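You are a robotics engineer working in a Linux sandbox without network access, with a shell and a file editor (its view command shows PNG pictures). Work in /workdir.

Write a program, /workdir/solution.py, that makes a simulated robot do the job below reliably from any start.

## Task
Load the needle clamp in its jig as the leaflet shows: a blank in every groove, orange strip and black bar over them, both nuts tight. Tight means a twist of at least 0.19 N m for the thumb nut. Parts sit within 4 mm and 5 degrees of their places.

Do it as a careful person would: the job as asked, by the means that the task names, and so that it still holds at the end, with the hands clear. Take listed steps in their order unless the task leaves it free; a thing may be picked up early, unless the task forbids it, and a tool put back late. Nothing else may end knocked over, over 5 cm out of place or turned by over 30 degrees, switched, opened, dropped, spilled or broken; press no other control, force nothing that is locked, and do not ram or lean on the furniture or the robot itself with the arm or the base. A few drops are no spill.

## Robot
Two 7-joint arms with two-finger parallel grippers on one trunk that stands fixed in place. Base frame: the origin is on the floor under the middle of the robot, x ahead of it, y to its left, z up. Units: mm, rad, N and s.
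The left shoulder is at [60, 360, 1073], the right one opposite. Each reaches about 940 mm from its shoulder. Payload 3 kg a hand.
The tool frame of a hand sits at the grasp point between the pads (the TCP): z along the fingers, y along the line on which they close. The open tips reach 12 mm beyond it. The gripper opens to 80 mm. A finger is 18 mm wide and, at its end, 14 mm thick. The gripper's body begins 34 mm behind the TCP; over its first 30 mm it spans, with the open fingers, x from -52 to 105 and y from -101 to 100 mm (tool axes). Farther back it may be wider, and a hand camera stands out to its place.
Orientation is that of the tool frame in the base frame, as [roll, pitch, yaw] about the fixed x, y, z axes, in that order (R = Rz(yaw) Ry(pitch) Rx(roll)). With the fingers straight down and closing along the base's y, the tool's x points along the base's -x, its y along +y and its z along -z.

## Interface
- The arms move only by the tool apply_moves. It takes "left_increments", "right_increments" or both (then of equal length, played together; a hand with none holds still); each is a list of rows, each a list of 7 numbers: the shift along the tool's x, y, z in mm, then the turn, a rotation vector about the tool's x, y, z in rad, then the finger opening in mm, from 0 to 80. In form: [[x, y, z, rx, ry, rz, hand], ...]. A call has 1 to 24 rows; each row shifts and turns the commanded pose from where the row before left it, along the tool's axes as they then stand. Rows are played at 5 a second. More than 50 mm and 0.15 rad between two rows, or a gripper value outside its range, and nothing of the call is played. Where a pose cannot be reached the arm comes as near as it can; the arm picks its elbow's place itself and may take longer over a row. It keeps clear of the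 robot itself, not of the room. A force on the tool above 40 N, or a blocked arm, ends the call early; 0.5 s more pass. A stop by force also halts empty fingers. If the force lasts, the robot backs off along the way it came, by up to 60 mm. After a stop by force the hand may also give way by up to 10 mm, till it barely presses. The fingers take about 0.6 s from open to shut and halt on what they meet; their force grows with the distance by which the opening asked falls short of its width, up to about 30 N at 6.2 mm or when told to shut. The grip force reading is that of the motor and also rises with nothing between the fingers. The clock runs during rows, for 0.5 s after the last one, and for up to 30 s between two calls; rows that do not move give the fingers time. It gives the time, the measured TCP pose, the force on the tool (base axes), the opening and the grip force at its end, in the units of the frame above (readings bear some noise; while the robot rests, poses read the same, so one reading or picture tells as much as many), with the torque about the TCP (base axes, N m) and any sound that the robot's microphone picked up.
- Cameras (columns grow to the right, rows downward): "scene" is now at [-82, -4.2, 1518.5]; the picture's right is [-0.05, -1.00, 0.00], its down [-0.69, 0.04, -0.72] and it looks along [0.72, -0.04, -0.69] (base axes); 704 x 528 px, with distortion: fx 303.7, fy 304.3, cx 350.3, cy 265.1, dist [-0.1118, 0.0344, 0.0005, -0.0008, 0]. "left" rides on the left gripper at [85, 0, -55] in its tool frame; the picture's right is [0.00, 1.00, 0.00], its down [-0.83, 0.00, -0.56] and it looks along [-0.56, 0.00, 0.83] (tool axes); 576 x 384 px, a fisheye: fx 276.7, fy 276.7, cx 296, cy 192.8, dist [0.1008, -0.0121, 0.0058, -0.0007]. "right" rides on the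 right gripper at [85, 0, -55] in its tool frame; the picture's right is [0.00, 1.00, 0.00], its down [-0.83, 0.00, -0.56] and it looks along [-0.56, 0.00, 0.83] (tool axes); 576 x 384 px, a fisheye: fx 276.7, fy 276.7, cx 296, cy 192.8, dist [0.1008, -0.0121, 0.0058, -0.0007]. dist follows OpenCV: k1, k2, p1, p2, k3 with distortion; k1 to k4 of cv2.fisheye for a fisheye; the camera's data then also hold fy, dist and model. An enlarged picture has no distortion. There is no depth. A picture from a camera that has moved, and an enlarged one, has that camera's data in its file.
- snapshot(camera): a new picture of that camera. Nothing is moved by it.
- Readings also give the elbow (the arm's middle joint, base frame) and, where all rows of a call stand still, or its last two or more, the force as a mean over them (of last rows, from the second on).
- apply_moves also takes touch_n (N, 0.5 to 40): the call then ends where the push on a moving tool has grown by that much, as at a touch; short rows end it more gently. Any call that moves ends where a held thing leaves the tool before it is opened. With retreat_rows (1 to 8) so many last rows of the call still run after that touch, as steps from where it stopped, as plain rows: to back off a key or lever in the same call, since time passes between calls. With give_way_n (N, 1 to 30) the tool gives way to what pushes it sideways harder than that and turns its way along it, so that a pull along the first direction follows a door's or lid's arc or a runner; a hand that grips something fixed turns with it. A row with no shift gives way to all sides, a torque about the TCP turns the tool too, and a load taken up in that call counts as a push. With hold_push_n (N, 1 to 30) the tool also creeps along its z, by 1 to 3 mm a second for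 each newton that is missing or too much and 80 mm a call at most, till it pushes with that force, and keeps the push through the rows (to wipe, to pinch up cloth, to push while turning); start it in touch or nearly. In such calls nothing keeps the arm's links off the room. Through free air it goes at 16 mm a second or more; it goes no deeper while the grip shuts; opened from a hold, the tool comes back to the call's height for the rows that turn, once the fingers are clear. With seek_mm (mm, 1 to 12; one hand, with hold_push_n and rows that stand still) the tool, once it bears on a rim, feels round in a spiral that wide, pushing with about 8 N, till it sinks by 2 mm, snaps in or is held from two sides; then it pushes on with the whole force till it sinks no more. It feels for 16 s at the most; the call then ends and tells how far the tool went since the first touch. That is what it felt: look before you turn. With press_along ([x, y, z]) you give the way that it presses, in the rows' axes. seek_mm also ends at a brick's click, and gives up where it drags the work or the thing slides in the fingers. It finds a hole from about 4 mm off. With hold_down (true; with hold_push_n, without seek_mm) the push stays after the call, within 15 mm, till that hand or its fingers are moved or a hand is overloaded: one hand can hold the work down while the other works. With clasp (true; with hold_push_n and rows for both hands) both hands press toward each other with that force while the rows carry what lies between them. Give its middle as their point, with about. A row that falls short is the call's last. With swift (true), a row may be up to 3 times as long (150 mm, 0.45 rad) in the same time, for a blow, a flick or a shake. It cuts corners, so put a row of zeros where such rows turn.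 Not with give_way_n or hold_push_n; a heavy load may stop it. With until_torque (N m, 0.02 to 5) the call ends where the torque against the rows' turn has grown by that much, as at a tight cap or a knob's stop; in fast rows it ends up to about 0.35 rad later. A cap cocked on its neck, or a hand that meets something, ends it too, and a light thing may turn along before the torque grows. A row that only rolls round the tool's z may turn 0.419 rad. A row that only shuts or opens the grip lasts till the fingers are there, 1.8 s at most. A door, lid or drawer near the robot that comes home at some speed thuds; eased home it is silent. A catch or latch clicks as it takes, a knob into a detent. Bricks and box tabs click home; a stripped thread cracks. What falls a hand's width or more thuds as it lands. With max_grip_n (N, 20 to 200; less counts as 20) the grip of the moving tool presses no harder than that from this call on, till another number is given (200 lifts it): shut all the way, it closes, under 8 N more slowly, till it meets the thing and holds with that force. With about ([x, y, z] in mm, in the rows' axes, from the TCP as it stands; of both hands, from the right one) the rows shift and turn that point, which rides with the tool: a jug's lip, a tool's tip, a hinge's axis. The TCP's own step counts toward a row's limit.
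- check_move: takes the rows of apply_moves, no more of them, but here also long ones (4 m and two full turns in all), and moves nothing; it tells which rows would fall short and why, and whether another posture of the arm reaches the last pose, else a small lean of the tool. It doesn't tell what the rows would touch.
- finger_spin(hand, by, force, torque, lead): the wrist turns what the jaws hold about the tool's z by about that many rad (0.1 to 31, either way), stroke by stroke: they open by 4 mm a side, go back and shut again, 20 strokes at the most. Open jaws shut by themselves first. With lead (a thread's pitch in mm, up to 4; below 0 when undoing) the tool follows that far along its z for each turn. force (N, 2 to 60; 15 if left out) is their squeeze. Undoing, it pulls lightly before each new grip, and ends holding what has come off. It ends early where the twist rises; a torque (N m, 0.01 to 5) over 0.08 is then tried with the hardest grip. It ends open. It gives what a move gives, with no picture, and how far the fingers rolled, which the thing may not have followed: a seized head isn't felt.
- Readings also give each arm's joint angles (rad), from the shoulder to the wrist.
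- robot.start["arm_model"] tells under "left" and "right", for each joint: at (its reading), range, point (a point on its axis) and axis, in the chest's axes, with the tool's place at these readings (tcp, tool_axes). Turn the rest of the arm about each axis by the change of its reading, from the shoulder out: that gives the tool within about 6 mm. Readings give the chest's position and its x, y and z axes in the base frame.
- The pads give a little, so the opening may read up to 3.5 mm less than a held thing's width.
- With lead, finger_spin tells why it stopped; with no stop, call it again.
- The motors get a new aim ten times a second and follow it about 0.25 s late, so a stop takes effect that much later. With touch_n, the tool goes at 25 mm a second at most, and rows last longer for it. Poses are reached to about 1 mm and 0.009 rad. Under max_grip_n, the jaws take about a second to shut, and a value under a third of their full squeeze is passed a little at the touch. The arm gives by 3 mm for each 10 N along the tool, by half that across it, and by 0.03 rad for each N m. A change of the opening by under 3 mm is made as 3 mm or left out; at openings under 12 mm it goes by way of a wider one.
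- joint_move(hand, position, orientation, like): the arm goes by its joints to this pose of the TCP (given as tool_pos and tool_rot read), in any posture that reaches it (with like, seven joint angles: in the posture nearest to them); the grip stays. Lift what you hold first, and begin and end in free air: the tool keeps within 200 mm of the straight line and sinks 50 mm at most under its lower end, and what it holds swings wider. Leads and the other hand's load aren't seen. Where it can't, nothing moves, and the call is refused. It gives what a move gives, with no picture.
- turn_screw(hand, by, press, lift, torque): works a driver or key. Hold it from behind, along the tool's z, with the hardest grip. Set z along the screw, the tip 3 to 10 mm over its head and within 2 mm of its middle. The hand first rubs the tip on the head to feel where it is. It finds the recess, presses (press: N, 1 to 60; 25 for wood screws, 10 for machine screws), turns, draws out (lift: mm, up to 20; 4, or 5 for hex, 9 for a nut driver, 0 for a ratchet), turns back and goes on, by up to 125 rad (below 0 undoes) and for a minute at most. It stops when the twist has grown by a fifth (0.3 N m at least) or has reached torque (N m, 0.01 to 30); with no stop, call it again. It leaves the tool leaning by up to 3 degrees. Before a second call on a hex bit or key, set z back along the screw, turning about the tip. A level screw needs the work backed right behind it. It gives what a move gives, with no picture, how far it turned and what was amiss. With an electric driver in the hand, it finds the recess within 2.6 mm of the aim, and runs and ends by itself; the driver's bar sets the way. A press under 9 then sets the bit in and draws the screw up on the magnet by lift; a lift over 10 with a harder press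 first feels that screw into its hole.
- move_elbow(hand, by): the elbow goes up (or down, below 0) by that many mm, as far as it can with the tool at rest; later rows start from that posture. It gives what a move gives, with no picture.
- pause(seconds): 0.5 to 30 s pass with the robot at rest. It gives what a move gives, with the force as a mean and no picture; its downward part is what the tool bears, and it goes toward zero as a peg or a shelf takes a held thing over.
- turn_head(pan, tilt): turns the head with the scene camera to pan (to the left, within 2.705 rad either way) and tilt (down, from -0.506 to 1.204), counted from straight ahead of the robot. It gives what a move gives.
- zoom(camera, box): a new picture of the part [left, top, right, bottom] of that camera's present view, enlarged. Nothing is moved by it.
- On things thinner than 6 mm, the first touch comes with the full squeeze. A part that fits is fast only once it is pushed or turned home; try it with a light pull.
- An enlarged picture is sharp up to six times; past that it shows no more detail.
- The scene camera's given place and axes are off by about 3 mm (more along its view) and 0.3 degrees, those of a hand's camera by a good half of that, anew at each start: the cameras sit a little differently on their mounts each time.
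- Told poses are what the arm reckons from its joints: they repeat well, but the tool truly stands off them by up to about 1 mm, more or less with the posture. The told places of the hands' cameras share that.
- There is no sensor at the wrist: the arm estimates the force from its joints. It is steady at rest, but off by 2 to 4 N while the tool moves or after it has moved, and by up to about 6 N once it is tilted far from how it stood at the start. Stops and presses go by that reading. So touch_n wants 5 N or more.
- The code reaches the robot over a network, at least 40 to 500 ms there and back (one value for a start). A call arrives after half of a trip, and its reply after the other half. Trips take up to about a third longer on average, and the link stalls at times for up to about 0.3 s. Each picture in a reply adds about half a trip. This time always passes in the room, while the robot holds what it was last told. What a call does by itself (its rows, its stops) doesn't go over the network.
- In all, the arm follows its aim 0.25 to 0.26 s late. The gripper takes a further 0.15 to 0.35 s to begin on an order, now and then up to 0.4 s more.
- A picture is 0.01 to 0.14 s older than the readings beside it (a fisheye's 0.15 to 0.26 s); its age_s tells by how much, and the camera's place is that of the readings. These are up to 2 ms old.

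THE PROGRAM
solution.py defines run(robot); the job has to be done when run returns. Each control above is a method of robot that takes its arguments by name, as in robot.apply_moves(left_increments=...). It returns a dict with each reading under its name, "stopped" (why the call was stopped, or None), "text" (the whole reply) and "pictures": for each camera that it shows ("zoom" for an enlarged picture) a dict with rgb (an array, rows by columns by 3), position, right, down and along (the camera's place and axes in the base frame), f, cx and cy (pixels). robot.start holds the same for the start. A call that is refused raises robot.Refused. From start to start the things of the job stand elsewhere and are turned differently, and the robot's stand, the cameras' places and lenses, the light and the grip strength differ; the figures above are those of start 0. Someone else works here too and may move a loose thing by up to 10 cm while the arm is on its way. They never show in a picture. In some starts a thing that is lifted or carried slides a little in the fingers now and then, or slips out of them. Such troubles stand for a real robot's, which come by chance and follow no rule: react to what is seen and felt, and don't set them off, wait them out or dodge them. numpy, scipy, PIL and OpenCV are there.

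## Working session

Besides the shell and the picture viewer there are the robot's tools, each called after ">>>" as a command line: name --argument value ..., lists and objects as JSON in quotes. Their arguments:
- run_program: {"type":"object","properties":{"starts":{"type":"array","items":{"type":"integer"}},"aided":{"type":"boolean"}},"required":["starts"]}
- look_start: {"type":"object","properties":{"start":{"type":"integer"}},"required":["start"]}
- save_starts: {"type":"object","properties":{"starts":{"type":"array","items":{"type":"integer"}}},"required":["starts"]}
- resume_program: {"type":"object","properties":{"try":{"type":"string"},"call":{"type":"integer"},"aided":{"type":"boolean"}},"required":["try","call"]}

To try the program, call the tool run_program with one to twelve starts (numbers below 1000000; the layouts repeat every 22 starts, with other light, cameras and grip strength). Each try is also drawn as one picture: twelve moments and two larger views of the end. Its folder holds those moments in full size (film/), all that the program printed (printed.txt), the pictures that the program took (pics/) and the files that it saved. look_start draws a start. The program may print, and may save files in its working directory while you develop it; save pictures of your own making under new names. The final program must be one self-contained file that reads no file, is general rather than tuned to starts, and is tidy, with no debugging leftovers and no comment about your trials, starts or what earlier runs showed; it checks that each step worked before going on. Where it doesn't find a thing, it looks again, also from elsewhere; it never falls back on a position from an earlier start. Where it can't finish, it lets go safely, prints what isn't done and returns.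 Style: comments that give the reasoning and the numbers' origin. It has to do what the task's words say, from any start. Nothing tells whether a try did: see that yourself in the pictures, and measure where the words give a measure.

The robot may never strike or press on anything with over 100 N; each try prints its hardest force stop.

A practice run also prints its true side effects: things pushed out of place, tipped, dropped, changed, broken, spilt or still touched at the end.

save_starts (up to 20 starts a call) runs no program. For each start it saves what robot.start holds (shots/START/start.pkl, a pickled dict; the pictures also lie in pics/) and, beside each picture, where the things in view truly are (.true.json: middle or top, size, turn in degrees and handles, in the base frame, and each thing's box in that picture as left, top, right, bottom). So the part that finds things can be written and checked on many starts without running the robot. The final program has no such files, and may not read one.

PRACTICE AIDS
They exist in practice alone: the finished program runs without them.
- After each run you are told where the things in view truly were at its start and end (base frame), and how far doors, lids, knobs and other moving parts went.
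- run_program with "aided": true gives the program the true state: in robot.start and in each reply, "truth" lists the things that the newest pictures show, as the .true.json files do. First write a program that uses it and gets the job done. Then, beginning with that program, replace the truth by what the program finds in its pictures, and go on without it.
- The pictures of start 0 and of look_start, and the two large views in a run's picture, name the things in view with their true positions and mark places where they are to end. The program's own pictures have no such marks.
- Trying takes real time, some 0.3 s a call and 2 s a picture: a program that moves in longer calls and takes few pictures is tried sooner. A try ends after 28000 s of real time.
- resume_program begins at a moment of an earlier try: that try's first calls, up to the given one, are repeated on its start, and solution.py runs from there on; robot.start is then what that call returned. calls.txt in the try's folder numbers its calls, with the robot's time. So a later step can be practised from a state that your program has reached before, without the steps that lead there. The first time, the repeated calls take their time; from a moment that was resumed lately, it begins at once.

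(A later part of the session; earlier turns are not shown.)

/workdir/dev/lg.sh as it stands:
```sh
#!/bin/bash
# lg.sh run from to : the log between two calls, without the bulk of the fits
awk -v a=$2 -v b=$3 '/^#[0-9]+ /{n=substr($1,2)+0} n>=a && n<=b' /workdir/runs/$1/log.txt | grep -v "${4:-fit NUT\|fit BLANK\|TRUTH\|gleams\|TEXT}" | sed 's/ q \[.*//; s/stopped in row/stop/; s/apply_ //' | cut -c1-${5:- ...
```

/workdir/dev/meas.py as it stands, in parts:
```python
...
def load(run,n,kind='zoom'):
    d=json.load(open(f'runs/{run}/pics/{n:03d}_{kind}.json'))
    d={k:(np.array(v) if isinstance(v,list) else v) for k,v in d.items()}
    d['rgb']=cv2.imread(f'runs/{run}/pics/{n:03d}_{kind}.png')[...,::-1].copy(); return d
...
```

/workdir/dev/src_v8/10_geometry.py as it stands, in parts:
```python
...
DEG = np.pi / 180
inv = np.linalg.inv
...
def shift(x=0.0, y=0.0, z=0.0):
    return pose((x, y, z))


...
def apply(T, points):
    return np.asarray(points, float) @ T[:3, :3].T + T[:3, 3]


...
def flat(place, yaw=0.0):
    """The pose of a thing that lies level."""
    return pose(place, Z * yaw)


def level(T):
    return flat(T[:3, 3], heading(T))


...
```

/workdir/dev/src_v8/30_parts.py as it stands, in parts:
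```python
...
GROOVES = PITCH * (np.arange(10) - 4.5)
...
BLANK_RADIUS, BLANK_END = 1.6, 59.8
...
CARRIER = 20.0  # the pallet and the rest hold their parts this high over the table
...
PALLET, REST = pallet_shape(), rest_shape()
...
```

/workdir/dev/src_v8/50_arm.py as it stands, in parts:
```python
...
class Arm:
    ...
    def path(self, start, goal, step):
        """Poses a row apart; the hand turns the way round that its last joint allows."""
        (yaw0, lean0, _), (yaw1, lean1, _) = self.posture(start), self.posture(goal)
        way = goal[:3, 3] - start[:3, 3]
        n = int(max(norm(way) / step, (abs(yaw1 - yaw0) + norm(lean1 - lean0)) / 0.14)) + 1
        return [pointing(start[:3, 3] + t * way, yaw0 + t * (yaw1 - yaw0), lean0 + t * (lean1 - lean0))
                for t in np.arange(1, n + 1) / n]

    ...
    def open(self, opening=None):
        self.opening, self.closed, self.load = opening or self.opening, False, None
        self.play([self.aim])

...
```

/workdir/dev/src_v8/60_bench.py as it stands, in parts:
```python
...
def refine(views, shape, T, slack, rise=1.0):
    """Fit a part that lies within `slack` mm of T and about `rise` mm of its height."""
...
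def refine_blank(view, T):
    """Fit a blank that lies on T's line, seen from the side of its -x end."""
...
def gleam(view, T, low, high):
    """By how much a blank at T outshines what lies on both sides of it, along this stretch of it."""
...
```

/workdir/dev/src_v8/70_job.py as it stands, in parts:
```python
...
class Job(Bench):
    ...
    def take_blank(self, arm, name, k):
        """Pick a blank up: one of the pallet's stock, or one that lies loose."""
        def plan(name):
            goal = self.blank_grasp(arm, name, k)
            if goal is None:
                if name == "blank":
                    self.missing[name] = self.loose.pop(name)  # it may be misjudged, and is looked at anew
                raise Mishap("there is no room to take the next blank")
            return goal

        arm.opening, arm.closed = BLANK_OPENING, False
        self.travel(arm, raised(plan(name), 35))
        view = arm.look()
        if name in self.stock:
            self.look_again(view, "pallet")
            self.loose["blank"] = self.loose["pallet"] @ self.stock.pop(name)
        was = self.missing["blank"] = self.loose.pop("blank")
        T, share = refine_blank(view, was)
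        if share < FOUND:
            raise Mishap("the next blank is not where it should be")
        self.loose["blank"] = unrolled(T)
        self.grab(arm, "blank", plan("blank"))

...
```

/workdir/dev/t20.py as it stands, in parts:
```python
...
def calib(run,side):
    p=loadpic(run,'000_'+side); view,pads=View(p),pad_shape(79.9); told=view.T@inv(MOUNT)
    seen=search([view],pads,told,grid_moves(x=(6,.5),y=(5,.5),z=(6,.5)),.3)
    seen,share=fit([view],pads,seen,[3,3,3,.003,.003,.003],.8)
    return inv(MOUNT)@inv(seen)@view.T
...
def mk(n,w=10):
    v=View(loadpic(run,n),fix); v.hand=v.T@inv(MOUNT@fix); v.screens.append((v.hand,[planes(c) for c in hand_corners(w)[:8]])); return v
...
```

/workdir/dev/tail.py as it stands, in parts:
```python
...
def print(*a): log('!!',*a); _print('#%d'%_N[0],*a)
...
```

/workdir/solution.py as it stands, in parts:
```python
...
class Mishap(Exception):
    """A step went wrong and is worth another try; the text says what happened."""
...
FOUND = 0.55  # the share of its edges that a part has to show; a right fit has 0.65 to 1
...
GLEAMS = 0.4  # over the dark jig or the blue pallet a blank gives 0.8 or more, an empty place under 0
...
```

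View /workdir/pics/m.png

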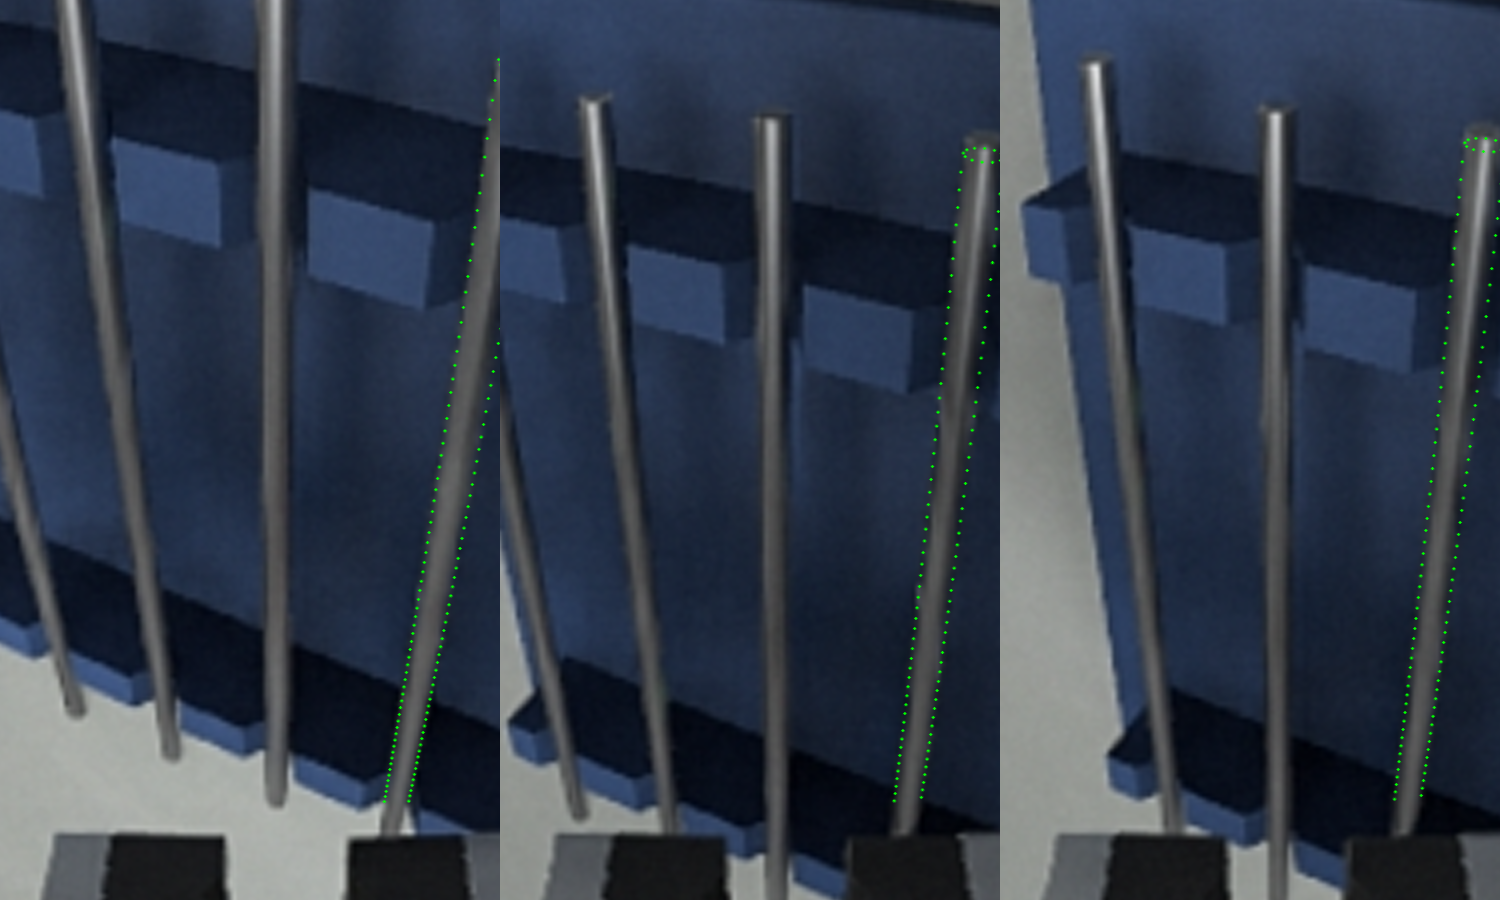

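```bash
cd /workdir && cat > dev/t21.py <<'E'
exec(open('/workdir/dev/t20.py').read().split("if __name__")[0])
truth={12:(761,261,-85),13:(833,253,-102),14:(811,274,-53),15:(694,235,-72),16:(796,249,-74),17:(815,255,-60),18:(805,234,-100),19:(730,248,-65),20:(761,257,-54),21:(732,256,-87)}
for st in map(int,sys.argv[1:]):
    run=f'044_start{st}'; fix=calib(run,'left'); x,y,a=truth[st]; pal=flat((x,y,740),(a+90)*DEG); out=[]
    for f in sorted(glob.glob(f'/workdir/runs/{run}/pics/*_left.json')):
        d=json.load(open(f)); p=np.array(d['position'])
        loc=apply(inv(pal),p)
        if not(p[2]<870 and abs(loc[1])<140 and abs(loc[0])<130 and p[1]>100): continue
        v=mk(os.path.basename(f)[:-5]); P,q=refine([v],PALLET,pal,8,2.5); P=level(P)
        h=apply(inv(P),v.hand[:3,3]); j=int(np.argmin(abs(GROOVES-h[1])))
        if q<.55 or abs(GROOVES[j]-h[1])>6: continue
        was=P@shift(y=GROOVES[j],z=CARRIER+BLANK_RADIUS); T,s=refine_blank(v,was)
        e=P@shift(y=GROOVES[j]+18,z=CARRIER+BLANK_RADIUS); Te,se=refine_blank(v,e)
        out.append('%d:%.2f/%.1f(%.2f/%.1f)'%(j,s,gleam(v,T,-35,35),se,gleam(v,Te,-35,35)))
    print(st,' '.join(out),flush=True)
E
(python dev/t21.py 12 13 14 15 16 > /tmp/a.txt 2>&1 &) ; python dev/t21.py 17 18 19 20 21; sleep 5; cat /tmp/a.txt
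```

```text
17 9:0.93/0.9(0.52/-0.3) 8:0.90/1.1(0.12/-0.1) 7:0.91/1.0(0.12/-0.1) 6:0.92/1.1(0.15/-0.1) 5:0.87/1.1(0.17/-0.1) 4:0.76/1.0(0.18/-0.1) 3:0.75/1.2(0.05/-0.2) 3:0.83/1.1(0.15/-0.1) 2:0.79/1.0(0.17/-0.1) 1:0.75/1.0(0.14/-0.1) 0:0.82/1.0(0.15/-0.1)
18 9:0.94/1.3(0.56/-0.4) 8:0.92/1.4(0.16/-0.2) 7:0.84/1.4(0.19/-0.2) 6:0.95/1.5(0.14/-0.1) 5:0.93/1.6(0.18/-0.1) 4:0.93/1.7(0.16/-0.2) 3:0.94/1.6(0.20/-0.2) 2:0.84/1.3(0.04/-0.1) 1:0.82/1.2(0.04/-0.2) 0:0.89/1.3(0.18/-0.2)
19 9:0.93/1.0(0.49/-0.3) 8:0.94/1.0(0.18/-0.1) 7:0.91/1.1(0.16/-0.1) 6:0.95/1.1(0.14/-0.1) 5:0.90/1.1(0.19/-0.1) 4:0.87/1.0(0.20/-0.1) 3:0.76/1.1(0.17/-0.1) 2:0.82/1.0(0.16/-0.1) 1:0.74/1.1(0.16/-0.1) 0:0.81/0.9(0.19/-0.1)
20 9:0.94/0.8(0.52/-0.3) 8:0.85/1.0(0.16/-0.1) 7:0.88/1.0(0.15/-0.1) 6:0.84/0.9(0.13/-0.1) 5:0.79/0.9(0.16/-0.1) 4:0.79/0.9(0.14/-0.1) 3:0.55/1.0(0.12/-0.1) 3:0.76/0.9(0.15/-0.1) 2:0.50/1.0(0.11/-0.1) 2:0.82/0.9(0.16/-0.1) 1:0.65/1.0(0.12/-0.1) 0:0.80/0.8(0.17/-0.1)
21 9:0.99/1.4(0.56/-0.3) 8:0.98/1.4(0.16/-0.1) 7:0.90/1.7(0.19/-0.1) 6:0.96/1.5(0.18/-0.1) 5:0.97/1.7(0.16/-0.1) 4:0.93/1.7(0.23/-0.1) 3:0.88/1.6(0.24/-0.2) 2:0.79/1.1(0.12/-0.1) 1:0.85/1.1(0.16/-0.1) 0:0.91/1.5(0.19/-0.1)
12 9:0.96/1.2(0.52/-0.3) 8:0.94/1.4(0.14/-0.1) 7:1.00/1.5(0.05/-0.1) 6:0.92/1.4(0.11/-0.1) 5:0.90/1.4(0.11/-0.1) 4:0.94/1.4(0.14/-0.1) 3:0.93/1.5(0.12/-0.1) 2:0.95/1.6(0.15/-0.1) 1:0.92/1.5(0.14/-0.1) 0:0.88/1.0(0.13/-0.1)
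13 9:0.94/1.3(0.50/-0.3) 8:0.94/1.5(0.16/-0.1) 7:0.96/1.4(0.21/-0.1) 6:0.93/1.5(0.17/-0.2) 5:0.98/1.5(0.15/-0.1) 4:0.92/1.6(0.20/-0.2) 3:0.90/1.6(0.22/-0.2) 2:0.94/1.6(0.19/-0.1) 1:0.82/1.3(0.16/-0.2) 0:0.90/1.1(0.17/-0.2)
14 9:0.94/1.0(0.51/-0.3) 8:0.94/1.0(0.09/-0.1) 7:0.91/0.8(0.15/-0.1) 6:0.89/0.9(0.13/-0.1) 5:0.89/0.9(0.19/-0.1) 4:0.88/0.9(0.14/-0.1) 3:0.79/1.0(0.16/-0.1) 2:0.70/1.1(0.13/-0.1) 1:0.71/1.0(0.19/-0.1) 0:0.77/0.9(0.18/-0.1)
15 9:0.94/1.2(0.54/-0.3) 8:0.94/1.3(0.13/-0.1) 7:0.93/1.5(0.14/-0.1) 6:0.92/1.4(0.16/-0.1) 5:0.89/1.4(0.14/-0.2) 4:0.94/1.4(0.17/-0.1) 3:0.89/1.4(0.18/-0.1) 2:0.81/1.2(0.14/-0.1) 1:0.90/1.1(0.17/-0.1) 0:0.94/1.1(0.17/-0.1)
16 9:0.99/1.2(0.53/-0.4) 8:0.90/1.3(0.11/-0.1) 7:0.97/1.3(0.18/-0.1) 6:0.99/1.3(0.17/-0.1) 5:0.97/1.3(0.09/-0.1) 4:0.94/1.4(0.16/-0.1) 3:0.92/1.4(0.17/-0.1) 2:0.87/1.7(0.16/-0.1) 1:0.80/1.4(0.16/-0.1) 0:0.91/1.0(0.18/-0.1)
```

```bash
cd /workdir && python - <<'E'
p='src/70_job.py'; s=open(p).read()
old='''        T, share = refine_blank(view, was)
        if share < FOUND:
            raise Mishap("the next blank is not where it should be")
'''
new='''        T, share = refine_blank(view, was)
        # Against the pallet its shaded flank may show no edge, but it still gleams between the rails.
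        if share < FOUND and (name == "blank" or gleam(view, T, -35, 35) < GLEAMS):
            raise Mishap("the next blank is not where it should be")
'''
assert s.count(old)==1; open(p,'w').write(s.replace(old,new))
E
cp solution.py dev/final_044.py && python dev/build.py dev
```

```text
2110 lines
```

>>> run_program --starts '[17,19,34,35,36,37,38,39,40,41,42,43]'

```text
start 17: the program ran to its end; ended at 1089 s after 422 calls; force stops 0; side effects: none; picture: runs/045_start17/film.png
truly, at the start (base frame, mm): grooved clamp jaw middle [641.0, -259.0, 761.0], turned -92.0 degrees; needle blank middle [774.0, 325.0, 762.0], turned -60.0 degrees; needle blank middle [784.0, 310.0, 762.0], turned -60.0 degrees; needle blank middle [793.0, 295.0, 762.0], turned -60.0 degrees; needle blank middle [801.0, 278.0, 762.0], turned -60.0 degrees; needle blank middle [811.0, 263.0, 762.0], turned -60.0 degrees; needle blank middle [820.0, 248.0, 762.0], turned -60.0 degrees; needle blank middle [828.0, 232.0, 762.0], turned -60.0 degrees; needle blank middle [838.0, 216.0, 762.0], turned -60.0 degrees; needle blank middle [848.0, 201.0, 762.0], turned -60.0 degrees; needle blank middle [855.0, 185.0, 762.0], turned -60.0 degrees; pressure strip middle [751.0, -383.0, 763.0], turned -83.0 degrees; clamp bar middle [810.0, -376.0, 765.0], turned -83.0 degrees; thumb nut middle [896.0, -209.0, 746.0], turned -104.0 degrees; thumb nut middle [901.0, -285.0, 746.0], turned -105.0 degrees; strip rest middle [780.0, -380.0, 750.0], turned -83.0 degrees
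truly, at the end (base frame, mm): grooved clamp jaw middle [816.0, -50.0, 771.0], turned -90.0 degrees; needle blank middle [776.0, -131.0, 764.0], turned -90.0 degrees; needle blank middle [776.0, -113.0, 764.0], turned -90.0 degrees; needle blank middle [775.0, -95.0, 764.0], turned -90.0 degrees; needle blank middle [775.0, -77.0, 764.0], turned -90.0 degrees; needle blank middle [776.0, -59.0, 764.0], turned -90.0 degrees; needle blank middle [776.0, -41.0, 764.0], turned -90.0 degrees; needle blank middle [776.0, -23.0, 764.0], turned -90.0 degrees; needle blank middle [775.0, -5.0, 764.0], turned -90.0 degrees; needle blank middle [775.0, 13.0, 764.0], turned -90.0 degrees; needle blank middle [776.0, 31.0, 764.0], turned -90.0 degrees; pressure strip middle [807.0, -50.0, 768.0], turned -90.0 degrees; clamp bar middle [807.0, -50.0, 776.0], turned -90.0 degrees; thumb nut middle [807.0, 60.0, 787.0], turned -129.0 degrees; thumb nut middle [807.0, -160.0, 787.0], turned -127.0 degrees; strip rest middle [780.0, -380.0, 750.0], turned -83.0 degrees
#422 The clamp is loaded. The nuts took 0.41 and 0.29 N m.

start 19: the program ran to its end; ended at 1147 s after 424 calls; force stops 0; side effects: none; picture: runs/045_start19/film.png
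truly, at the start (base frame, mm): grooved clamp jaw middle [649.0, -310.0, 761.0], turned -82.0 degrees; needle blank middle [695.0, 321.0, 762.0], turned -65.0 degrees; needle blank middle [704.0, 305.0, 762.0], turned -65.0 degrees; needle blank middle [712.0, 289.0, 762.0], turned -65.0 degrees; needle blank middle [718.0, 272.0, 762.0], turned -65.0 degrees; needle blank middle [727.0, 256.0, 762.0], turned -65.0 degrees; needle blank middle [735.0, 240.0, 762.0], turned -65.0 degrees; needle blank middle [741.0, 223.0, 762.0], turned -65.0 degrees; needle blank middle [750.0, 207.0, 762.0], turned -65.0 degrees; needle blank middle [758.0, 192.0, 762.0], turned -65.0 degrees; needle blank middle [764.0, 174.0, 762.0], turned -65.0 degrees; pressure strip middle [745.0, -317.0, 763.0], turned -90.0 degrees; clamp bar middle [805.0, -317.0, 765.0], turned -90.0 degrees; thumb nut middle [869.0, -248.0, 746.0], turned -126.0 degrees; thumb nut middle [909.0, -371.0, 746.0], turned -66.0 degrees; blank pallet middle [730.0, 248.0, 752.0], turned -65.0 degrees
truly, at the end (base frame, mm): grooved clamp jaw middle [816.0, -50.0, 771.0], turned -90.0 degrees; needle blank middle [776.0, -131.0, 764.0], turned -90.0 degrees; needle blank middle [776.0, -113.0, 764.0], turned -90.0 degrees; needle blank middle [776.0, -95.0, 764.0], turned -90.0 degrees; needle blank middle [776.0, -77.0, 764.0], turned -90.0 degrees; needle blank middle [776.0, -59.0, 764.0], turned -90.0 degrees; needle blank middle [777.0, -41.0, 764.0], turned -90.0 degrees; needle blank middle [776.0, -23.0, 764.0], turned -90.0 degrees; needle blank middle [777.0, -5.0, 764.0], turned -95.0 degrees; needle blank middle [776.0, 13.0, 764.0], turned 90.0 degrees; needle blank middle [777.0, 31.0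, 764.0], turned -90.0 degrees; pressure strip middle [808.0, -50.0, 768.0], turned -90.0 degrees; clamp bar middle [807.0, -49.0, 776.0], turned -90.0 degrees; thumb nut middle [808.0, 60.0, 787.0], turned -149.0 degrees; thumb nut middle [807.0, -160.0, 787.0], turned -89.0 degrees; blank pallet middle [730.0, 249.0, 752.0], turned -65.0 degrees
#424 The clamp is loaded. The nuts took 0.23 and 0.22 N m.

start 34: the program ran to its end; ended at 1139 s after 419 calls; force stops 0; side effects: none; picture: runs/045_start34/film.png
truly, at the start (base frame, mm): grooved clamp jaw middle [630.0, -275.0, 761.0], turned -91.0 degrees; needle blank middle [753.0, 341.0, 762.0], turned -85.0 degrees; needle blank middle [756.0, 324.0, 762.0], turned -85.0 degrees; needle blank middle [758.0, 306.0, 762.0], turned -85.0 degrees; needle blank middle [758.0, 288.0, 762.0], turned -85.0 degrees; needle blank middle [760.0, 270.0, 762.0], turned -85.0 degrees; needle blank middle [762.0, 252.0, 762.0], turned -85.0 degrees; needle blank middle [762.0, 234.0, 762.0], turned -85.0 degrees; needle blank middle [764.0, 216.0, 762.0], turned -85.0 degrees; needle blank middle [767.0, 198.0, 762.0], turned -85.0 degrees; needle blank middle [766.0, 180.0, 762.0], turned -85.0 degrees; pressure strip middle [747.0, -326.0, 763.0], turned -99.0 degrees; clamp bar middle [806.0, -335.0, 765.0], turned -99.0 degrees; thumb nut middle [896.0, -288.0, 746.0], turned -89.0 degrees; thumb nut middle [886.0, -341.0, 746.0], turned -116.0 degrees; blank pallet middle [761.0, 261.0, 752.0], turned -85.0 degrees
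truly, at the end (base frame, mm): grooved clamp jaw middle [816.0, -50.0, 771.0], turned -90.0 degrees; needle blank middle [776.0, -131.0, 764.0], turned -90.0 degrees; needle blank middle [776.0, -113.0, 764.0], turned -90.0 degrees; needle blank middle [776.0, -95.0, 764.0], turned -90.0 degrees; needle blank middle [776.0, -77.0, 764.0], turned -90.0 degrees; needle blank middle [776.0, -59.0, 764.0], turned -90.0 degrees; needle blank middle [776.0, -41.0, 764.0], turned -90.0 degrees; needle blank middle [776.0, -23.0, 764.0], turned -90.0 degrees; needle blank middle [776.0, -5.0, 764.0], turned -90.0 degrees; needle blank middle [777.0, 13.0, 764.0], turned -90.0 degrees; needle blank middle [776.0, 31.0, 764.0], turned -90.0 degrees; pressure strip middle [807.0, -50.0, 768.0], turned -90.0 degrees; clamp bar middle [807.0, -49.0, 776.0], turned -90.0 degrees; thumb nut middle [807.0, -160.0, 787.0], turned -112.0 degrees; thumb nut middle [807.0, 60.0, 787.0], turned -151.0 degrees; blank pallet middle [761.0, 260.0, 752.0], turned -85.0 degrees
#46 right stopped in row 5 (right hand): the held thing left the tool; the commanded pose is now the measured one
#46 Mishap: the nut 1 slipped out of the right hand.
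#419 The clamp is loaded. The nuts took 0.51 and 0.35 N m.

start 35: the program ran to its end; ended at 1116 s after 408 calls; force stops 0; side effects: none; picture: runs/045_start35/film.png
truly, at the start (base frame, mm): grooved clamp jaw middle [607.0, -301.0, 761.0], turned -85.0 degrees; needle blank middle [849.0, 333.0, 762.0], turned -102.0 degrees; needle blank middle [846.0, 315.0, 762.0], turned -102.0 degrees; needle blank middle [843.0, 297.0, 762.0], turned -102.0 degrees; needle blank middle [838.0, 280.0, 762.0], turned -102.0 degrees; needle blank middle [835.0, 262.0, 762.0], turned -102.0 degrees; needle blank middle [832.0, 244.0, 762.0], turned -102.0 degrees; needle blank middle [826.0, 227.0, 762.0], turned -102.0 degrees; needle blank middle [824.0, 209.0, 762.0], turned -102.0 degrees; needle blank middle [821.0, 192.0, 762.0], turned -102.0 degrees; needle blank middle [815.0, 174.0, 762.0], turned -102.0 degrees; pressure strip middle [734.0, -398.0, 763.0], turned -72.0 degrees; clamp bar middle [791.0, -379.0, 765.0], turned -72.0 degrees; thumb nut middle [894.0, -226.0, 746.0], turned -59.0 degrees; thumb nut middle [887.0, -322.0, 746.0], turned -66.0 degrees
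truly, at the end (base frame, mm): grooved clamp jaw middle [816.0, -50.0, 771.0], turned -90.0 degrees; needle blank middle [776.0, -131.0, 764.0], turned -90.0 degrees; needle blank middle [776.0, -113.0, 764.0], turned -90.0 degrees; needle blank middle [777.0, -95.0, 764.0], turned -90.0 degrees; needle blank middle [776.0, -77.0, 764.0], turned -90.0 degrees; needle blank middle [776.0, -59.0, 764.0], turned -90.0 degrees; needle blank middle [776.0, -41.0, 764.0], turned -90.0 degrees; needle blank middle [776.0, -23.0, 764.0], turned -90.0 degrees; needle blank middle [776.0, -5.0, 764.0], turned -90.0 degrees; needle blank middle [777.0, 13.0, 764.0], turned 90.0 degrees; needle blank middle [777.0, 31.0, 764.0], turned -90.0 degrees; pressure strip middle [808.0, -51.0, 768.0], turned -90.0 degrees; clamp bar middle [807.0, -50.0, 776.0], turned -90.0 degrees; thumb nut middle [807.0, -160.0, 787.0], turned -88.0 degrees; thumb nut middle [807.0, 60.0, 787.0], turned -97.0 degrees; strip rest middle [762.0, -389.0, 750.0], turned -72.0 degrees
#408 The clamp is loaded. The nuts took 0.35 and 0.44 N m.

start 36: the program ran to its end; ended at 1150 s after 432 calls; force stops 0; side effects: none; picture: runs/045_start36/film.png
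truly, at the start (base frame, mm): grooved clamp jaw middle [596.0, -359.0, 761.0], turned -92.0 degrees; needle blank middle [761.0, 338.0, 762.0], turned -53.0 degrees; needle blank middle [773.0, 324.0, 762.0], turned -53.0 degrees; needle blank middle [785.0, 310.0, 762.0], turned -53.0 degrees; needle blank middle [794.0, 295.0, 762.0], turned -53.0 degrees; needle blank middle [806.0, 281.0, 762.0], turned -53.0 degrees; needle blank middle [817.0, 267.0, 762.0], turned -53.0 degrees; needle blank middle [827.0, 252.0, 762.0], turned -53.0 degrees; needle blank middle [839.0, 238.0, 762.0], turned -53.0 degrees; needle blank middle [850.0, 225.0, 762.0], turned -53.0 degrees; needle blank middle [860.0, 209.0, 762.0], turned -53.0 degrees; pressure strip middle [723.0, -313.0, 763.0], turned -92.0 degrees; clamp bar middle [783.0, -314.0, 765.0], turned -92.0 degrees; thumb nut middle [899.0, -185.0, 746.0], turned -99.0 degrees; thumb nut middle [928.0, -233.0, 746.0], turned -84.0 degrees; strip rest middle [753.0, -313.0, 750.0], turned -92.0 degrees
truly, at the end (base frame, mm): grooved clamp jaw middle [816.0, -50.0, 771.0], turned -90.0 degrees; needle blank middle [775.0, -131.0, 764.0], turned -90.0 degrees; needle blank middle [775.0, -113.0, 764.0], turned -90.0 degrees; needle blank middle [776.0, -94.0, 764.0], turned -90.0 degrees; needle blank middle [776.0, -77.0, 764.0], turned -90.0 degrees; needle blank middle [776.0, -58.0, 764.0], turned -90.0 degrees; needle blank middle [775.0, -41.0, 764.0], turned -90.0 degrees; needle blank middle [775.0, -22.0, 764.0], turned -90.0 degrees; needle blank middle [777.0, -4.0, 764.0], turned -90.0 degrees; needle blank middle [775.0, 13.0, 764.0], turned -90.0 degrees; needle blank middle [775.0, 31.0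, 764.0], turned -90.0 degrees; pressure strip middle [807.0, -50.0, 768.0], turned -91.0 degrees; clamp bar middle [807.0, -49.0, 776.0], turned -90.0 degrees; thumb nut middle [807.0, -160.0, 787.0], turned -130.0 degrees; thumb nut middle [807.0, 60.0, 787.0], turned -113.0 degrees; strip rest middle [753.0, -313.0, 750.0], turned -92.0 degrees
#170 Mishap: the fingers met something on their way to the blank.
#432 The clamp is loaded. The nuts took 0.41 and 0.39 N m.

start 37: the program ran to its end; ended at 1077 s after 423 calls; force stops 0; side effects: none; picture: runs/045_start37/film.png
truly, at the start (base frame, mm): grooved clamp jaw middle [613.0, -314.0, 761.0], turned -93.0 degrees; needle blank middle [669.0, 312.0, 762.0], turned -72.0 degrees; needle blank middle [675.0, 295.0, 762.0], turned -72.0 degrees; needle blank middle [682.0, 278.0, 762.0], turned -72.0 degrees; needle blank middle [685.0, 260.0, 762.0], turned -72.0 degrees; needle blank middle [692.0, 243.0, 762.0], turned -72.0 degrees; needle blank middle [698.0, 227.0, 762.0], turned -72.0 degrees; needle blank middle [702.0, 209.0, 762.0], turned -72.0 degrees; needle blank middle [708.0, 192.0, 762.0], turned -72.0 degrees; needle blank middle [714.0, 175.0, 762.0], turned -72.0 degrees; needle blank middle [718.0, 157.0, 762.0], turned -72.0 degrees; pressure strip middle [723.0, -314.0, 763.0], turned -96.0 degrees; clamp bar middle [783.0, -320.0, 765.0], turned -96.0 degrees; thumb nut middle [854.0, -261.0, 746.0], turned -89.0 degrees; thumb nut middle [866.0, -370.0, 746.0], turned -78.0 degrees; blank pallet middle [694.0, 235.0, 752.0], turned -72.0 degrees
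truly, at the end (base frame, mm): grooved clamp jaw middle [816.0, -50.0, 771.0], turned -90.0 degrees; needle blank middle [776.0, -131.0, 764.0], turned -90.0 degrees; needle blank middle [775.0, -113.0, 764.0], turned -90.0 degrees; needle blank middle [776.0, -95.0, 764.0], turned -90.0 degrees; needle blank middle [776.0, -77.0, 764.0], turned -90.0 degrees; needle blank middle [777.0, -59.0, 764.0], turned -90.0 degrees; needle blank middle [776.0, -41.0, 764.0], turned -90.0 degrees; needle blank middle [777.0, -23.0, 764.0], turned -90.0 degrees; needle blank middle [776.0, -5.0, 764.0], turned -90.0 degrees; needle blank middle [775.0, 13.0, 764.0], turned -90.0 degrees; needle blank middle [776.0, 31.0, 764.0], turned -90.0 degrees; pressure strip middle [808.0, -50.0, 768.0], turned -90.0 degrees; clamp bar middle [807.0, -49.0, 776.0], turned -90.0 degrees; thumb nut middle [807.0, 60.0, 787.0], turned -109.0 degrees; thumb nut middle [807.0, -160.0, 787.0], turned -98.0 degrees; blank pallet middle [694.0, 237.0, 752.0], turned -72.0 degrees
#423 The clamp is loaded. The nuts took 0.30 and 0.35 N m.

start 38: the program ran to its end; ended at 1140 s after 412 calls; force stops 0; side effects: none; picture: runs/045_start38/film.png
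truly, at the start (base frame, mm): grooved clamp jaw middle [619.0, -305.0, 761.0], turned -94.0 degrees; needle blank middle [773.0, 326.0, 762.0], turned -74.0 degrees; needle blank middle [779.0, 309.0, 762.0], turned -74.0 degrees; needle blank middle [785.0, 292.0, 762.0], turned -74.0 degrees; needle blank middle [788.0, 274.0, 762.0], turned -74.0 degrees; needle blank middle [793.0, 257.0, 762.0], turned -74.0 degrees; needle blank middle [799.0, 240.0, 762.0], turned -74.0 degrees; needle blank middle [802.0, 222.0, 762.0], turned -74.0 degrees; needle blank middle [808.0, 205.0, 762.0], turned -74.0 degrees; needle blank middle [814.0, 188.0, 762.0], turned -74.0 degrees; needle blank middle [817.0, 170.0, 762.0], turned -74.0 degrees; pressure strip middle [744.0, -386.0, 763.0], turned -90.0 degrees; clamp bar middle [804.0, -386.0, 765.0], turned -90.0 degrees; thumb nut middle [898.0, -234.0, 746.0], turned -99.0 degrees; thumb nut middle [935.0, -344.0, 746.0], turned -92.0 degrees; strip rest middle [774.0, -386.0, 750.0], turned -90.0 degrees
truly, at the end (base frame, mm): grooved clamp jaw middle [816.0, -50.0, 771.0], turned -90.0 degrees; needle blank middle [777.0, -131.0, 764.0], turned -90.0 degrees; needle blank middle [776.0, -113.0, 764.0], turned -90.0 degrees; needle blank middle [776.0, -95.0, 764.0], turned -90.0 degrees; needle blank middle [775.0, -77.0, 764.0], turned -90.0 degrees; needle blank middle [777.0, -59.0, 764.0], turned -90.0 degrees; needle blank middle [776.0, -41.0, 764.0], turned -90.0 degrees; needle blank middle [777.0, -23.0, 764.0], turned -90.0 degrees; needle blank middle [777.0, -5.0, 764.0], turned -90.0 degrees; needle blank middle [777.0, 13.0, 764.0], turned -90.0 degrees; needle blank middle [777.0, 31.0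, 764.0], turned -90.0 degrees; pressure strip middle [808.0, -50.0, 768.0], turned -90.0 degrees; clamp bar middle [807.0, -49.0, 776.0], turned -90.0 degrees; thumb nut middle [807.0, -160.0, 787.0], turned -130.0 degrees; thumb nut middle [807.0, 60.0, 787.0], turned -120.0 degrees; strip rest middle [774.0, -386.0, 750.0], turned -90.0 degrees
#412 The clamp is loaded. The nuts took 0.41 and 0.38 N m.

start 39: the program ran to its end; ended at 1112 s after 424 calls; force stops 0; side effects: none; picture: runs/045_start39/film.png
truly, at the start (base frame, mm): grooved clamp jaw middle [641.0, -259.0, 761.0], turned -92.0 degrees; needle blank middle [774.0, 325.0, 762.0], turned -60.0 degrees; needle blank middle [784.0, 310.0, 762.0], turned -60.0 degrees; needle blank middle [793.0, 295.0, 762.0], turned -60.0 degrees; needle blank middle [801.0, 278.0, 762.0], turned -60.0 degrees; needle blank middle [811.0, 263.0, 762.0], turned -60.0 degrees; needle blank middle [820.0, 248.0, 762.0], turned -60.0 degrees; needle blank middle [828.0, 232.0, 762.0], turned -60.0 degrees; needle blank middle [838.0, 216.0, 762.0], turned -60.0 degrees; needle blank middle [848.0, 201.0, 762.0], turned -60.0 degrees; needle blank middle [855.0, 185.0, 762.0], turned -60.0 degrees; pressure strip middle [751.0, -383.0, 763.0], turned -83.0 degrees; clamp bar middle [810.0, -376.0, 765.0], turned -83.0 degrees; thumb nut middle [896.0, -209.0, 746.0], turned -104.0 degrees; thumb nut middle [901.0, -285.0, 746.0], turned -105.0 degrees
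truly, at the end (base frame, mm): grooved clamp jaw middle [816.0, -50.0, 771.0], turned -90.0 degrees; needle blank middle [775.0, -131.0, 764.0], turned -90.0 degrees; needle blank middle [776.0, -113.0, 764.0], turned -90.0 degrees; needle blank middle [776.0, -94.0, 764.0], turned -90.0 degrees; needle blank middle [776.0, -76.0, 764.0], turned -90.0 degrees; needle blank middle [775.0, -59.0, 764.0], turned -90.0 degrees; needle blank middle [776.0, -41.0, 764.0], turned -90.0 degrees; needle blank middle [775.0, -22.0, 764.0], turned -90.0 degrees; needle blank middle [776.0, -5.0, 764.0], turned 90.0 degrees; needle blank middle [777.0, 13.0, 764.0], turned 90.0 degrees; needle blank middle [775.0, 31.0, 764.0], turned -90.0 degrees; pressure strip middle [807.0, -49.0, 768.0], turned -90.0 degrees; clamp bar middle [807.0, -49.0, 776.0], turned -90.0 degrees; thumb nut middle [807.0, 60.0, 787.0], turned -129.0 degrees; thumb nut middle [807.0, -160.0, 787.0], turned -130.0 degrees; strip rest middle [780.0, -380.0, 750.0], turned -83.0 degrees
#278 Mishap: the nut 1 is not where it was.
#424 The clamp is loaded. The nuts took 0.23 and 0.28 N m.

start 40: the program ran to its end; ended at 1083 s after 419 calls; force stops 0; side effects: none; picture: runs/045_start40/film.png
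truly, at the start (base frame, mm): grooved clamp jaw middle [634.0, -304.0, 761.0], turned -95.0 degrees; needle blank middle [819.0, 314.0, 762.0], turned -100.0 degrees; needle blank middle [816.0, 296.0, 762.0], turned -100.0 degrees; needle blank middle [814.0, 278.0, 762.0], turned -100.0 degrees; needle blank middle [809.0, 261.0, 762.0], turned -100.0 degrees; needle blank middle [807.0, 243.0, 762.0], turned -100.0 degrees; needle blank middle [805.0, 225.0, 762.0], turned -100.0 degrees; needle blank middle [799.0, 208.0, 762.0], turned -100.0 degrees; needle blank middle [797.0, 190.0, 762.0], turned -100.0 degrees; needle blank middle [795.0, 172.0, 762.0], turned -100.0 degrees; needle blank middle [790.0, 155.0, 762.0], turned -100.0 degrees; pressure strip middle [740.0, -323.0, 763.0], turned -84.0 degrees; clamp bar middle [800.0, -317.0, 765.0], turned -84.0 degrees; thumb nut middle [910.0, -293.0, 746.0], turned -91.0 degrees; thumb nut middle [902.0, -232.0, 746.0], turned -125.0 degrees; blank pallet middle [805.0, 234.0, 752.0], turned -100.0 degrees
truly, at the end (base frame, mm): grooved clamp jaw middle [816.0, -50.0, 771.0], turned -90.0 degrees; needle blank middle [776.0, -131.0, 764.0], turned -90.0 degrees; needle blank middle [775.0, -113.0, 764.0], turned -90.0 degrees; needle blank middle [776.0, -95.0, 764.0], turned -90.0 degrees; needle blank middle [775.0, -77.0, 764.0], turned -90.0 degrees; needle blank middle [775.0, -59.0, 764.0], turned -90.0 degrees; needle blank middle [775.0, -41.0, 764.0], turned -90.0 degrees; needle blank middle [776.0, -23.0, 764.0], turned -90.0 degrees; needle blank middle [777.0, -5.0, 764.0], turned -90.0 degrees; needle blank middle [776.0, 13.0, 764.0], turned -90.0 degrees; needle blank middle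 [776.0, 31.0, 764.0], turned -90.0 degrees; pressure strip middle [807.0, -51.0, 768.0], turned -90.0 degrees; clamp bar middle [807.0, -50.0, 776.0], turned -90.0 degrees; thumb nut middle [807.0, -160.0, 787.0], turned -115.0 degrees; thumb nut middle [807.0, 60.0, 787.0], turned -149.0 degrees; strip rest middle [770.0, -320.0, 750.0], turned -84.0 degrees
#419 The clamp is loaded. The nuts took 0.29 and 0.35 N m.

start 41: the program ran to its end; ended at 1202 s after 414 calls; force stops 0; side effects: none; picture: runs/045_start41/film.png
truly, at the start (base frame, mm): grooved clamp jaw middle [649.0, -310.0, 761.0], turned -82.0 degrees; needle blank middle [695.0, 321.0, 762.0], turned -65.0 degrees; needle blank middle [704.0, 305.0, 762.0], turned -65.0 degrees; needle blank middle [712.0, 289.0, 762.0], turned -65.0 degrees; needle blank middle [718.0, 272.0, 762.0], turned -65.0 degrees; needle blank middle [727.0, 256.0, 762.0], turned -65.0 degrees; needle blank middle [735.0, 240.0, 762.0], turned -65.0 degrees; needle blank middle [741.0, 223.0, 762.0], turned -65.0 degrees; needle blank middle [750.0, 207.0, 762.0], turned -65.0 degrees; needle blank middle [758.0, 192.0, 762.0], turned -65.0 degrees; needle blank middle [764.0, 174.0, 762.0], turned -65.0 degrees; pressure strip middle [745.0, -317.0, 763.0], turned -90.0 degrees; clamp bar middle [805.0, -317.0, 765.0], turned -90.0 degrees; thumb nut middle [869.0, -248.0, 746.0], turned -126.0 degrees; thumb nut middle [909.0, -371.0, 746.0], turned -66.0 degrees; blank pallet middle [730.0, 248.0, 752.0], turned -65.0 degrees
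truly, at the end (base frame, mm): grooved clamp jaw middle [816.0, -50.0, 771.0], turned -90.0 degrees; needle blank middle [775.0, -131.0, 764.0], turned -90.0 degrees; needle blank middle [775.0, -113.0, 764.0], turned -90.0 degrees; needle blank middle [776.0, -95.0, 764.0], turned -90.0 degrees; needle blank middle [776.0, -77.0, 764.0], turned -90.0 degrees; needle blank middle [775.0, -59.0, 764.0], turned -90.0 degrees; needle blank middle [776.0, -41.0, 764.0], turned -90.0 degrees; needle blank middle [776.0, -23.0, 764.0], turned -90.0 degrees; needle blank middle [777.0, -5.0, 764.0], turned 90.0 degrees; needle blank middle [776.0, 13.0, 764.0], turned -90.0 degrees; needle blank middle [776.0, 31.0, 764.0], turned -90.0 degrees; pressure strip middle [807.0, -51.0, 768.0], turned -90.0 degrees; clamp bar middle [807.0, -50.0, 776.0], turned -91.0 degrees; thumb nut middle [807.0, -160.0, 787.0], turned -154.0 degrees; thumb nut middle [807.0, 60.0, 787.0], turned -96.0 degrees; blank pallet middle [731.0, 248.0, 752.0], turned -65.0 degrees
#414 The clamp is loaded. The nuts took 0.36 and 0.36 N m.

start 42: the program ran to its end; ended at 1279 s after 434 calls; force stops 0; side effects: none; picture: runs/045_start42/film.png
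truly, at the start (base frame, mm): grooved clamp jaw middle [640.0, -391.0, 761.0], turned -96.0 degrees; needle blank middle [713.0, 322.0, 762.0], turned -54.0 degrees; needle blank middle [724.0, 308.0, 762.0], turned -54.0 degrees; needle blank middle [736.0, 294.0, 762.0], turned -54.0 degrees; needle blank middle [745.0, 279.0, 762.0], turned -54.0 degrees; needle blank middle [756.0, 265.0, 762.0], turned -54.0 degrees; needle blank middle [767.0, 251.0, 762.0], turned -54.0 degrees; needle blank middle [776.0, 235.0, 762.0], turned -54.0 degrees; needle blank middle [788.0, 221.0, 762.0], turned -54.0 degrees; needle blank middle [799.0, 207.0, 762.0], turned -54.0 degrees; needle blank middle [808.0, 191.0, 762.0], turned -54.0 degrees; pressure strip middle [748.0, -370.0, 763.0], turned -96.0 degrees; clamp bar middle [807.0, -376.0, 765.0], turned -96.0 degrees; thumb nut middle [879.0, -270.0, 746.0], turned -100.0 degrees; thumb nut middle [877.0, -360.0, 746.0], turned -102.0 degrees; blank pallet middle [761.0, 257.0, 752.0], turned -54.0 degrees
truly, at the end (base frame, mm): grooved clamp jaw middle [816.0, -50.0, 771.0], turned -90.0 degrees; needle blank middle [776.0, -131.0, 764.0], turned -90.0 degrees; needle blank middle [776.0, -112.0, 764.0], turned -90.0 degrees; needle blank middle [777.0, -94.0, 764.0], turned -90.0 degrees; needle blank middle [777.0, -76.0, 764.0], turned -90.0 degrees; needle blank middle [777.0, -58.0, 764.0], turned -90.0 degrees; needle blank middle [777.0, -40.0, 764.0], turned -90.0 degrees; needle blank middle [777.0, -22.0, 764.0], turned -90.0 degrees; needle blank middle [777.0, -4.0, 764.0], turned -90.0 degrees; needle blank middle [775.0, 13.0, 764.0], turned -90.0 degrees; needle blank middle [777.0,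 31.0, 764.0], turned -90.0 degrees; pressure strip middle [808.0, -50.0, 768.0], turned -90.0 degrees; clamp bar middle [807.0, -49.0, 776.0], turned -90.0 degrees; thumb nut middle [807.0, -160.0, 787.0], turned -135.0 degrees; thumb nut middle [807.0, 60.0, 787.0], turned -136.0 degrees; blank pallet middle [762.0, 257.0, 752.0], turned -54.0 degrees
#254 Mishap: the nut 0 is not where it was.
#434 The clamp is loaded. The nuts took 0.45 and 0.46 N m.

start 43: the program ran to its end; ended at 1101 s after 416 calls; force stops 0; side effects: none; picture: runs/045_start43/film.png
truly, at the start (base frame, mm): grooved clamp jaw middle [605.0, -337.0, 761.0], turned -80.0 degrees; needle blank middle [727.0, 337.0, 762.0], turned -87.0 degrees; needle blank middle [729.0, 319.0, 762.0], turned -87.0 degrees; needle blank middle [731.0, 301.0, 762.0], turned -87.0 degrees; needle blank middle [730.0, 283.0, 762.0], turned -87.0 degrees; needle blank middle [732.0, 265.0, 762.0], turned -87.0 degrees; needle blank middle [734.0, 247.0, 762.0], turned -87.0 degrees; needle blank middle [733.0, 229.0, 762.0], turned -87.0 degrees; needle blank middle [735.0, 211.0, 762.0], turned -87.0 degrees; needle blank middle [737.0, 193.0, 762.0], turned -87.0 degrees; needle blank middle [736.0, 175.0, 762.0], turned -87.0 degrees; pressure strip middle [740.0, -350.0, 763.0], turned -91.0 degrees; clamp bar middle [800.0, -351.0, 765.0], turned -91.0 degrees; thumb nut middle [911.0, -250.0, 746.0], turned -93.0 degrees; thumb nut middle [887.0, -295.0, 746.0], turned -87.0 degrees; blank pallet middle [732.0, 256.0, 752.0], turned -87.0 degrees
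truly, at the end (base frame, mm): grooved clamp jaw middle [816.0, -50.0, 771.0], turned -90.0 degrees; needle blank middle [777.0, -131.0, 764.0], turned -90.0 degrees; needle blank middle [777.0, -113.0, 764.0], turned -90.0 degrees; needle blank middle [775.0, -95.0, 764.0], turned -90.0 degrees; needle blank middle [776.0, -77.0, 764.0], turned -90.0 degrees; needle blank middle [776.0, -59.0, 764.0], turned -90.0 degrees; needle blank middle [776.0, -41.0, 764.0], turned -90.0 degrees; needle blank middle [776.0, -23.0, 764.0], turned -90.0 degrees; needle blank middle [776.0, -5.0, 764.0], turned -90.0 degrees; needle blank middle [777.0, 13.0, 764.0], turned -90.0 degrees; needle blank middle [776.0, 31.0, 764.0], turned -90.0 degrees; pressure strip middle [807.0, -49.0, 768.0], turned -90.0 degrees; clamp bar middle [807.0, -49.0, 776.0], turned -90.0 degrees; thumb nut middle [807.0, -160.0, 787.0], turned -122.0 degrees; thumb nut middle [807.0, 60.0, 787.0], turned -116.0 degrees; blank pallet middle [732.0, 254.0, 752.0], turned -87.0 degrees
#416 The clamp is loaded. The nuts took 0.43 and 0.38 N m.
```

```bash
cd /workdir && dev/lg.sh 045_start36 165 171 'TRUTH\|gleams\|TEXT' 220; echo ....; grep -E "twists|wring|finger" runs/045_start19/log.txt | cut -c1-200; grep -A1 -E "   twists" runs/045_start19/log.txt | grep -v "^#\|^--\|twists\|wring" | cut -c1-200
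```

```text
#165 t348 l rows2  -> [771.4 -19.2 812.5] w7.7 g0 F[ 1.2  2.8 -0.3] 
   fit shape [166] [817.74 -50.78 748.92] [-0.02  0.33  0.  ] q0.82 moved [-0.32 -0.01  0.07] 131:0.85 2035:0.82 150:0.74
   fit BLANK [166] [777.18 -23.77 762.68] [-0.02  0.32  0.06] q0.77 moved [ 0.    0.   -0.07] 132:0.77
   fit BLANK [166] [775.1  -23.78 762.67] [-0.02  0.32  0.  ] q0.75 moved [-0.09 -0.01 -0.02] 135:0.76
== checkpoint load_blank call 166 real 548 s
#167 t352 l rows12  -> [833.  238.2 803.3] w9.2 g0 F[-0.7  3.2 -0.4] 
   fit PALLET [168] [812.74 272.13 739.6 ] [-0.37 -0.09 37.3 ] q0.68 moved [ 0.69 -0.43 -0.56] 458:0.81
   fit BLANK [168] [839.84 236.56 761.17] [-0.    0.01 37.22] q0.70 moved [-0.    0.29 -0.03] 120:0.67
   fit BLANK [168] [840.33 236.58 761.1 ] [-0.01  0.02 37.81] q0.58 moved [ 0.4   0.22 -0.07] 120:0.61
#169 t354 l rows2  -> [834.1 237.9 792.2] w9.2 g0 F[0.7 3.6 1.4] 
#170 t357 l rows17 {'touch_n': 7.0} -> [833.4 238.1 775.8] w9.2 g0 F[ 0.8  3.7 -1.5] stop 16 (left hand): the force on the tool changed by as much as was asked; the commanded pose now lies on the row's line, as far along
!! Mishap: the fingers met something on their way to the blank.
== checkpoint load_blank call 170 real 554 s
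#171 t363 l rows24  -> [691.7 139.  840.1] w80.1 g0 F[ 1.2  3.9 -1.2] 
....
#272 t626 finger r rows0 {'by': 12.566370614359172, 'lead': 1.0, 'force': 15.0, 'torque': 0.3} -> [ 806.6 -159.9  798.2] w39.3 g0 F[0.  1.1 0.4]  q [0.3 1.1 0.  1.1 0.  1.  0.3]
    TEXT fingers rolled: 12.566 | strokes: 6 torque [-0.05, 0.1, 0.09]
#276 t695 finger r rows0 {'by': 15.707963267948966, 'lead': 1.0, 'force': 15.0, 'torque': 0.3} -> [ 806.7 -159.2  797.5] w39.3 g0 F[-0.8 -0.3 -0.1]  q [ 0.3  1.1  0.   1.1 -0.   1.   0.3]
    TEXT fingers rolled: 15.708 | strokes: 7 torque [0.11, 0.05, 0.15]
#280 t764 finger r rows0 {'by': 15.707963267948966, 'lead': 1.0, 'force': 15.0, 'torque': 0.3} -> [ 806.1 -159.6  796.9] w39.6 g0 F[2.2 1.4 0.5]  q [ 0.2  1.1  0.1  1.  -0.1  1.  -0. ]
    TEXT fingers rolled: 12.217 | strokes: 7 torque [-0.02, 0.22, 0.06]
#284 t809 finger r rows0 {'by': 7.890868229409956, 'lead': 1.0, 'force': 15.0, 'torque': 0.3} -> [ 806.  -159.7  794.2] w40.2 g0 F[0.4 0.4 1.5] the twist at the wrist rose to the torque asked for q [ 
    TEXT fingers rolled: 2.967 | strokes: 5 | stopped: the twist at the wrist rose to the torque asked for torque [0.01, 0.09, 0.09]
#300 t881 finger l rows0 {'by': 12.566370614359172, 'lead': 1.0, 'force': 15.0, 'torque': 0.3} -> [806.6  60.2 800.8] w39.8 g0 F[0.1 1.  0.5]  q [ 0.2  1.3  0.4  0.7 -0.4  1.1 -2.7]
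    TEXT fingers rolled: 12.566 | strokes: 5 torque [-0.25, -0.08, -0.04]
#305 t948 finger l rows0 {'by': 15.707963267948966, 'lead': 1.0, 'force': 15.0, 'torque': 0.3} -> [807.   60.2 798.4] w38.7 g0 F[ 0.2 -0.1  0.8]  q [ 0.2  1.3  0.3  0.7 -0.4  1.1 -2.7]
    TEXT fingers rolled: 15.708 | strokes: 6 torque [0.02, -0.07, -0.05]
#310 t1015 finger l rows0 {'by': 15.707963267948966, 'lead': 1.0, 'force': 15.0, 'torque': 0.3} -> [807.5  60.1 798.3] w38.9 g0 F[0.6 0.6 0.2] the twist at the wrist rose to the torque asked for q [ 0
    TEXT fingers rolled: 11.083 | strokes: 6 | stopped: the twist at the wrist rose to the torque asked for torque [0.0, -0.12, -0.08]
   twists [ 0.05  0.   -0.02 -0.08 -0.07 -0.08 -0.1  -0.08 -0.06 -0.07 -0.03 -0.06 -0.07 -0.1  -0.11]
   twists [ 0.11  0.08  0.04  0.11  0.06  0.04  0.    0.05 -0.06 -0.12 -0.1  -0.13 -0.03  0.07  0.16  0.19  0.21  0.11  0.15  0.13  0.19  0.11  0.03 -0.04 -0.03 -0.1  -0.04 -0.13  0.07  0.11]
   wring 0.22266666666666668
   twists [ 0.1   0.06  0.06  0.11  0.11  0.07 -0.01  0.12  0.09  0.02  0.11  0.09  0.11  0.08  0.1 ]
   twists [ 0.31  0.31  0.21  0.23  0.23  0.18  0.22  0.31  0.19  0.21  0.21  0.03  0.16  0.23  0.39  0.52  0.26  0.16  0.14  0.27  0.2   0.18  0.29  0.13  0.18  0.17  0.21 -0.04  0.29  0.34]
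   wring 0.2306666666666667
```

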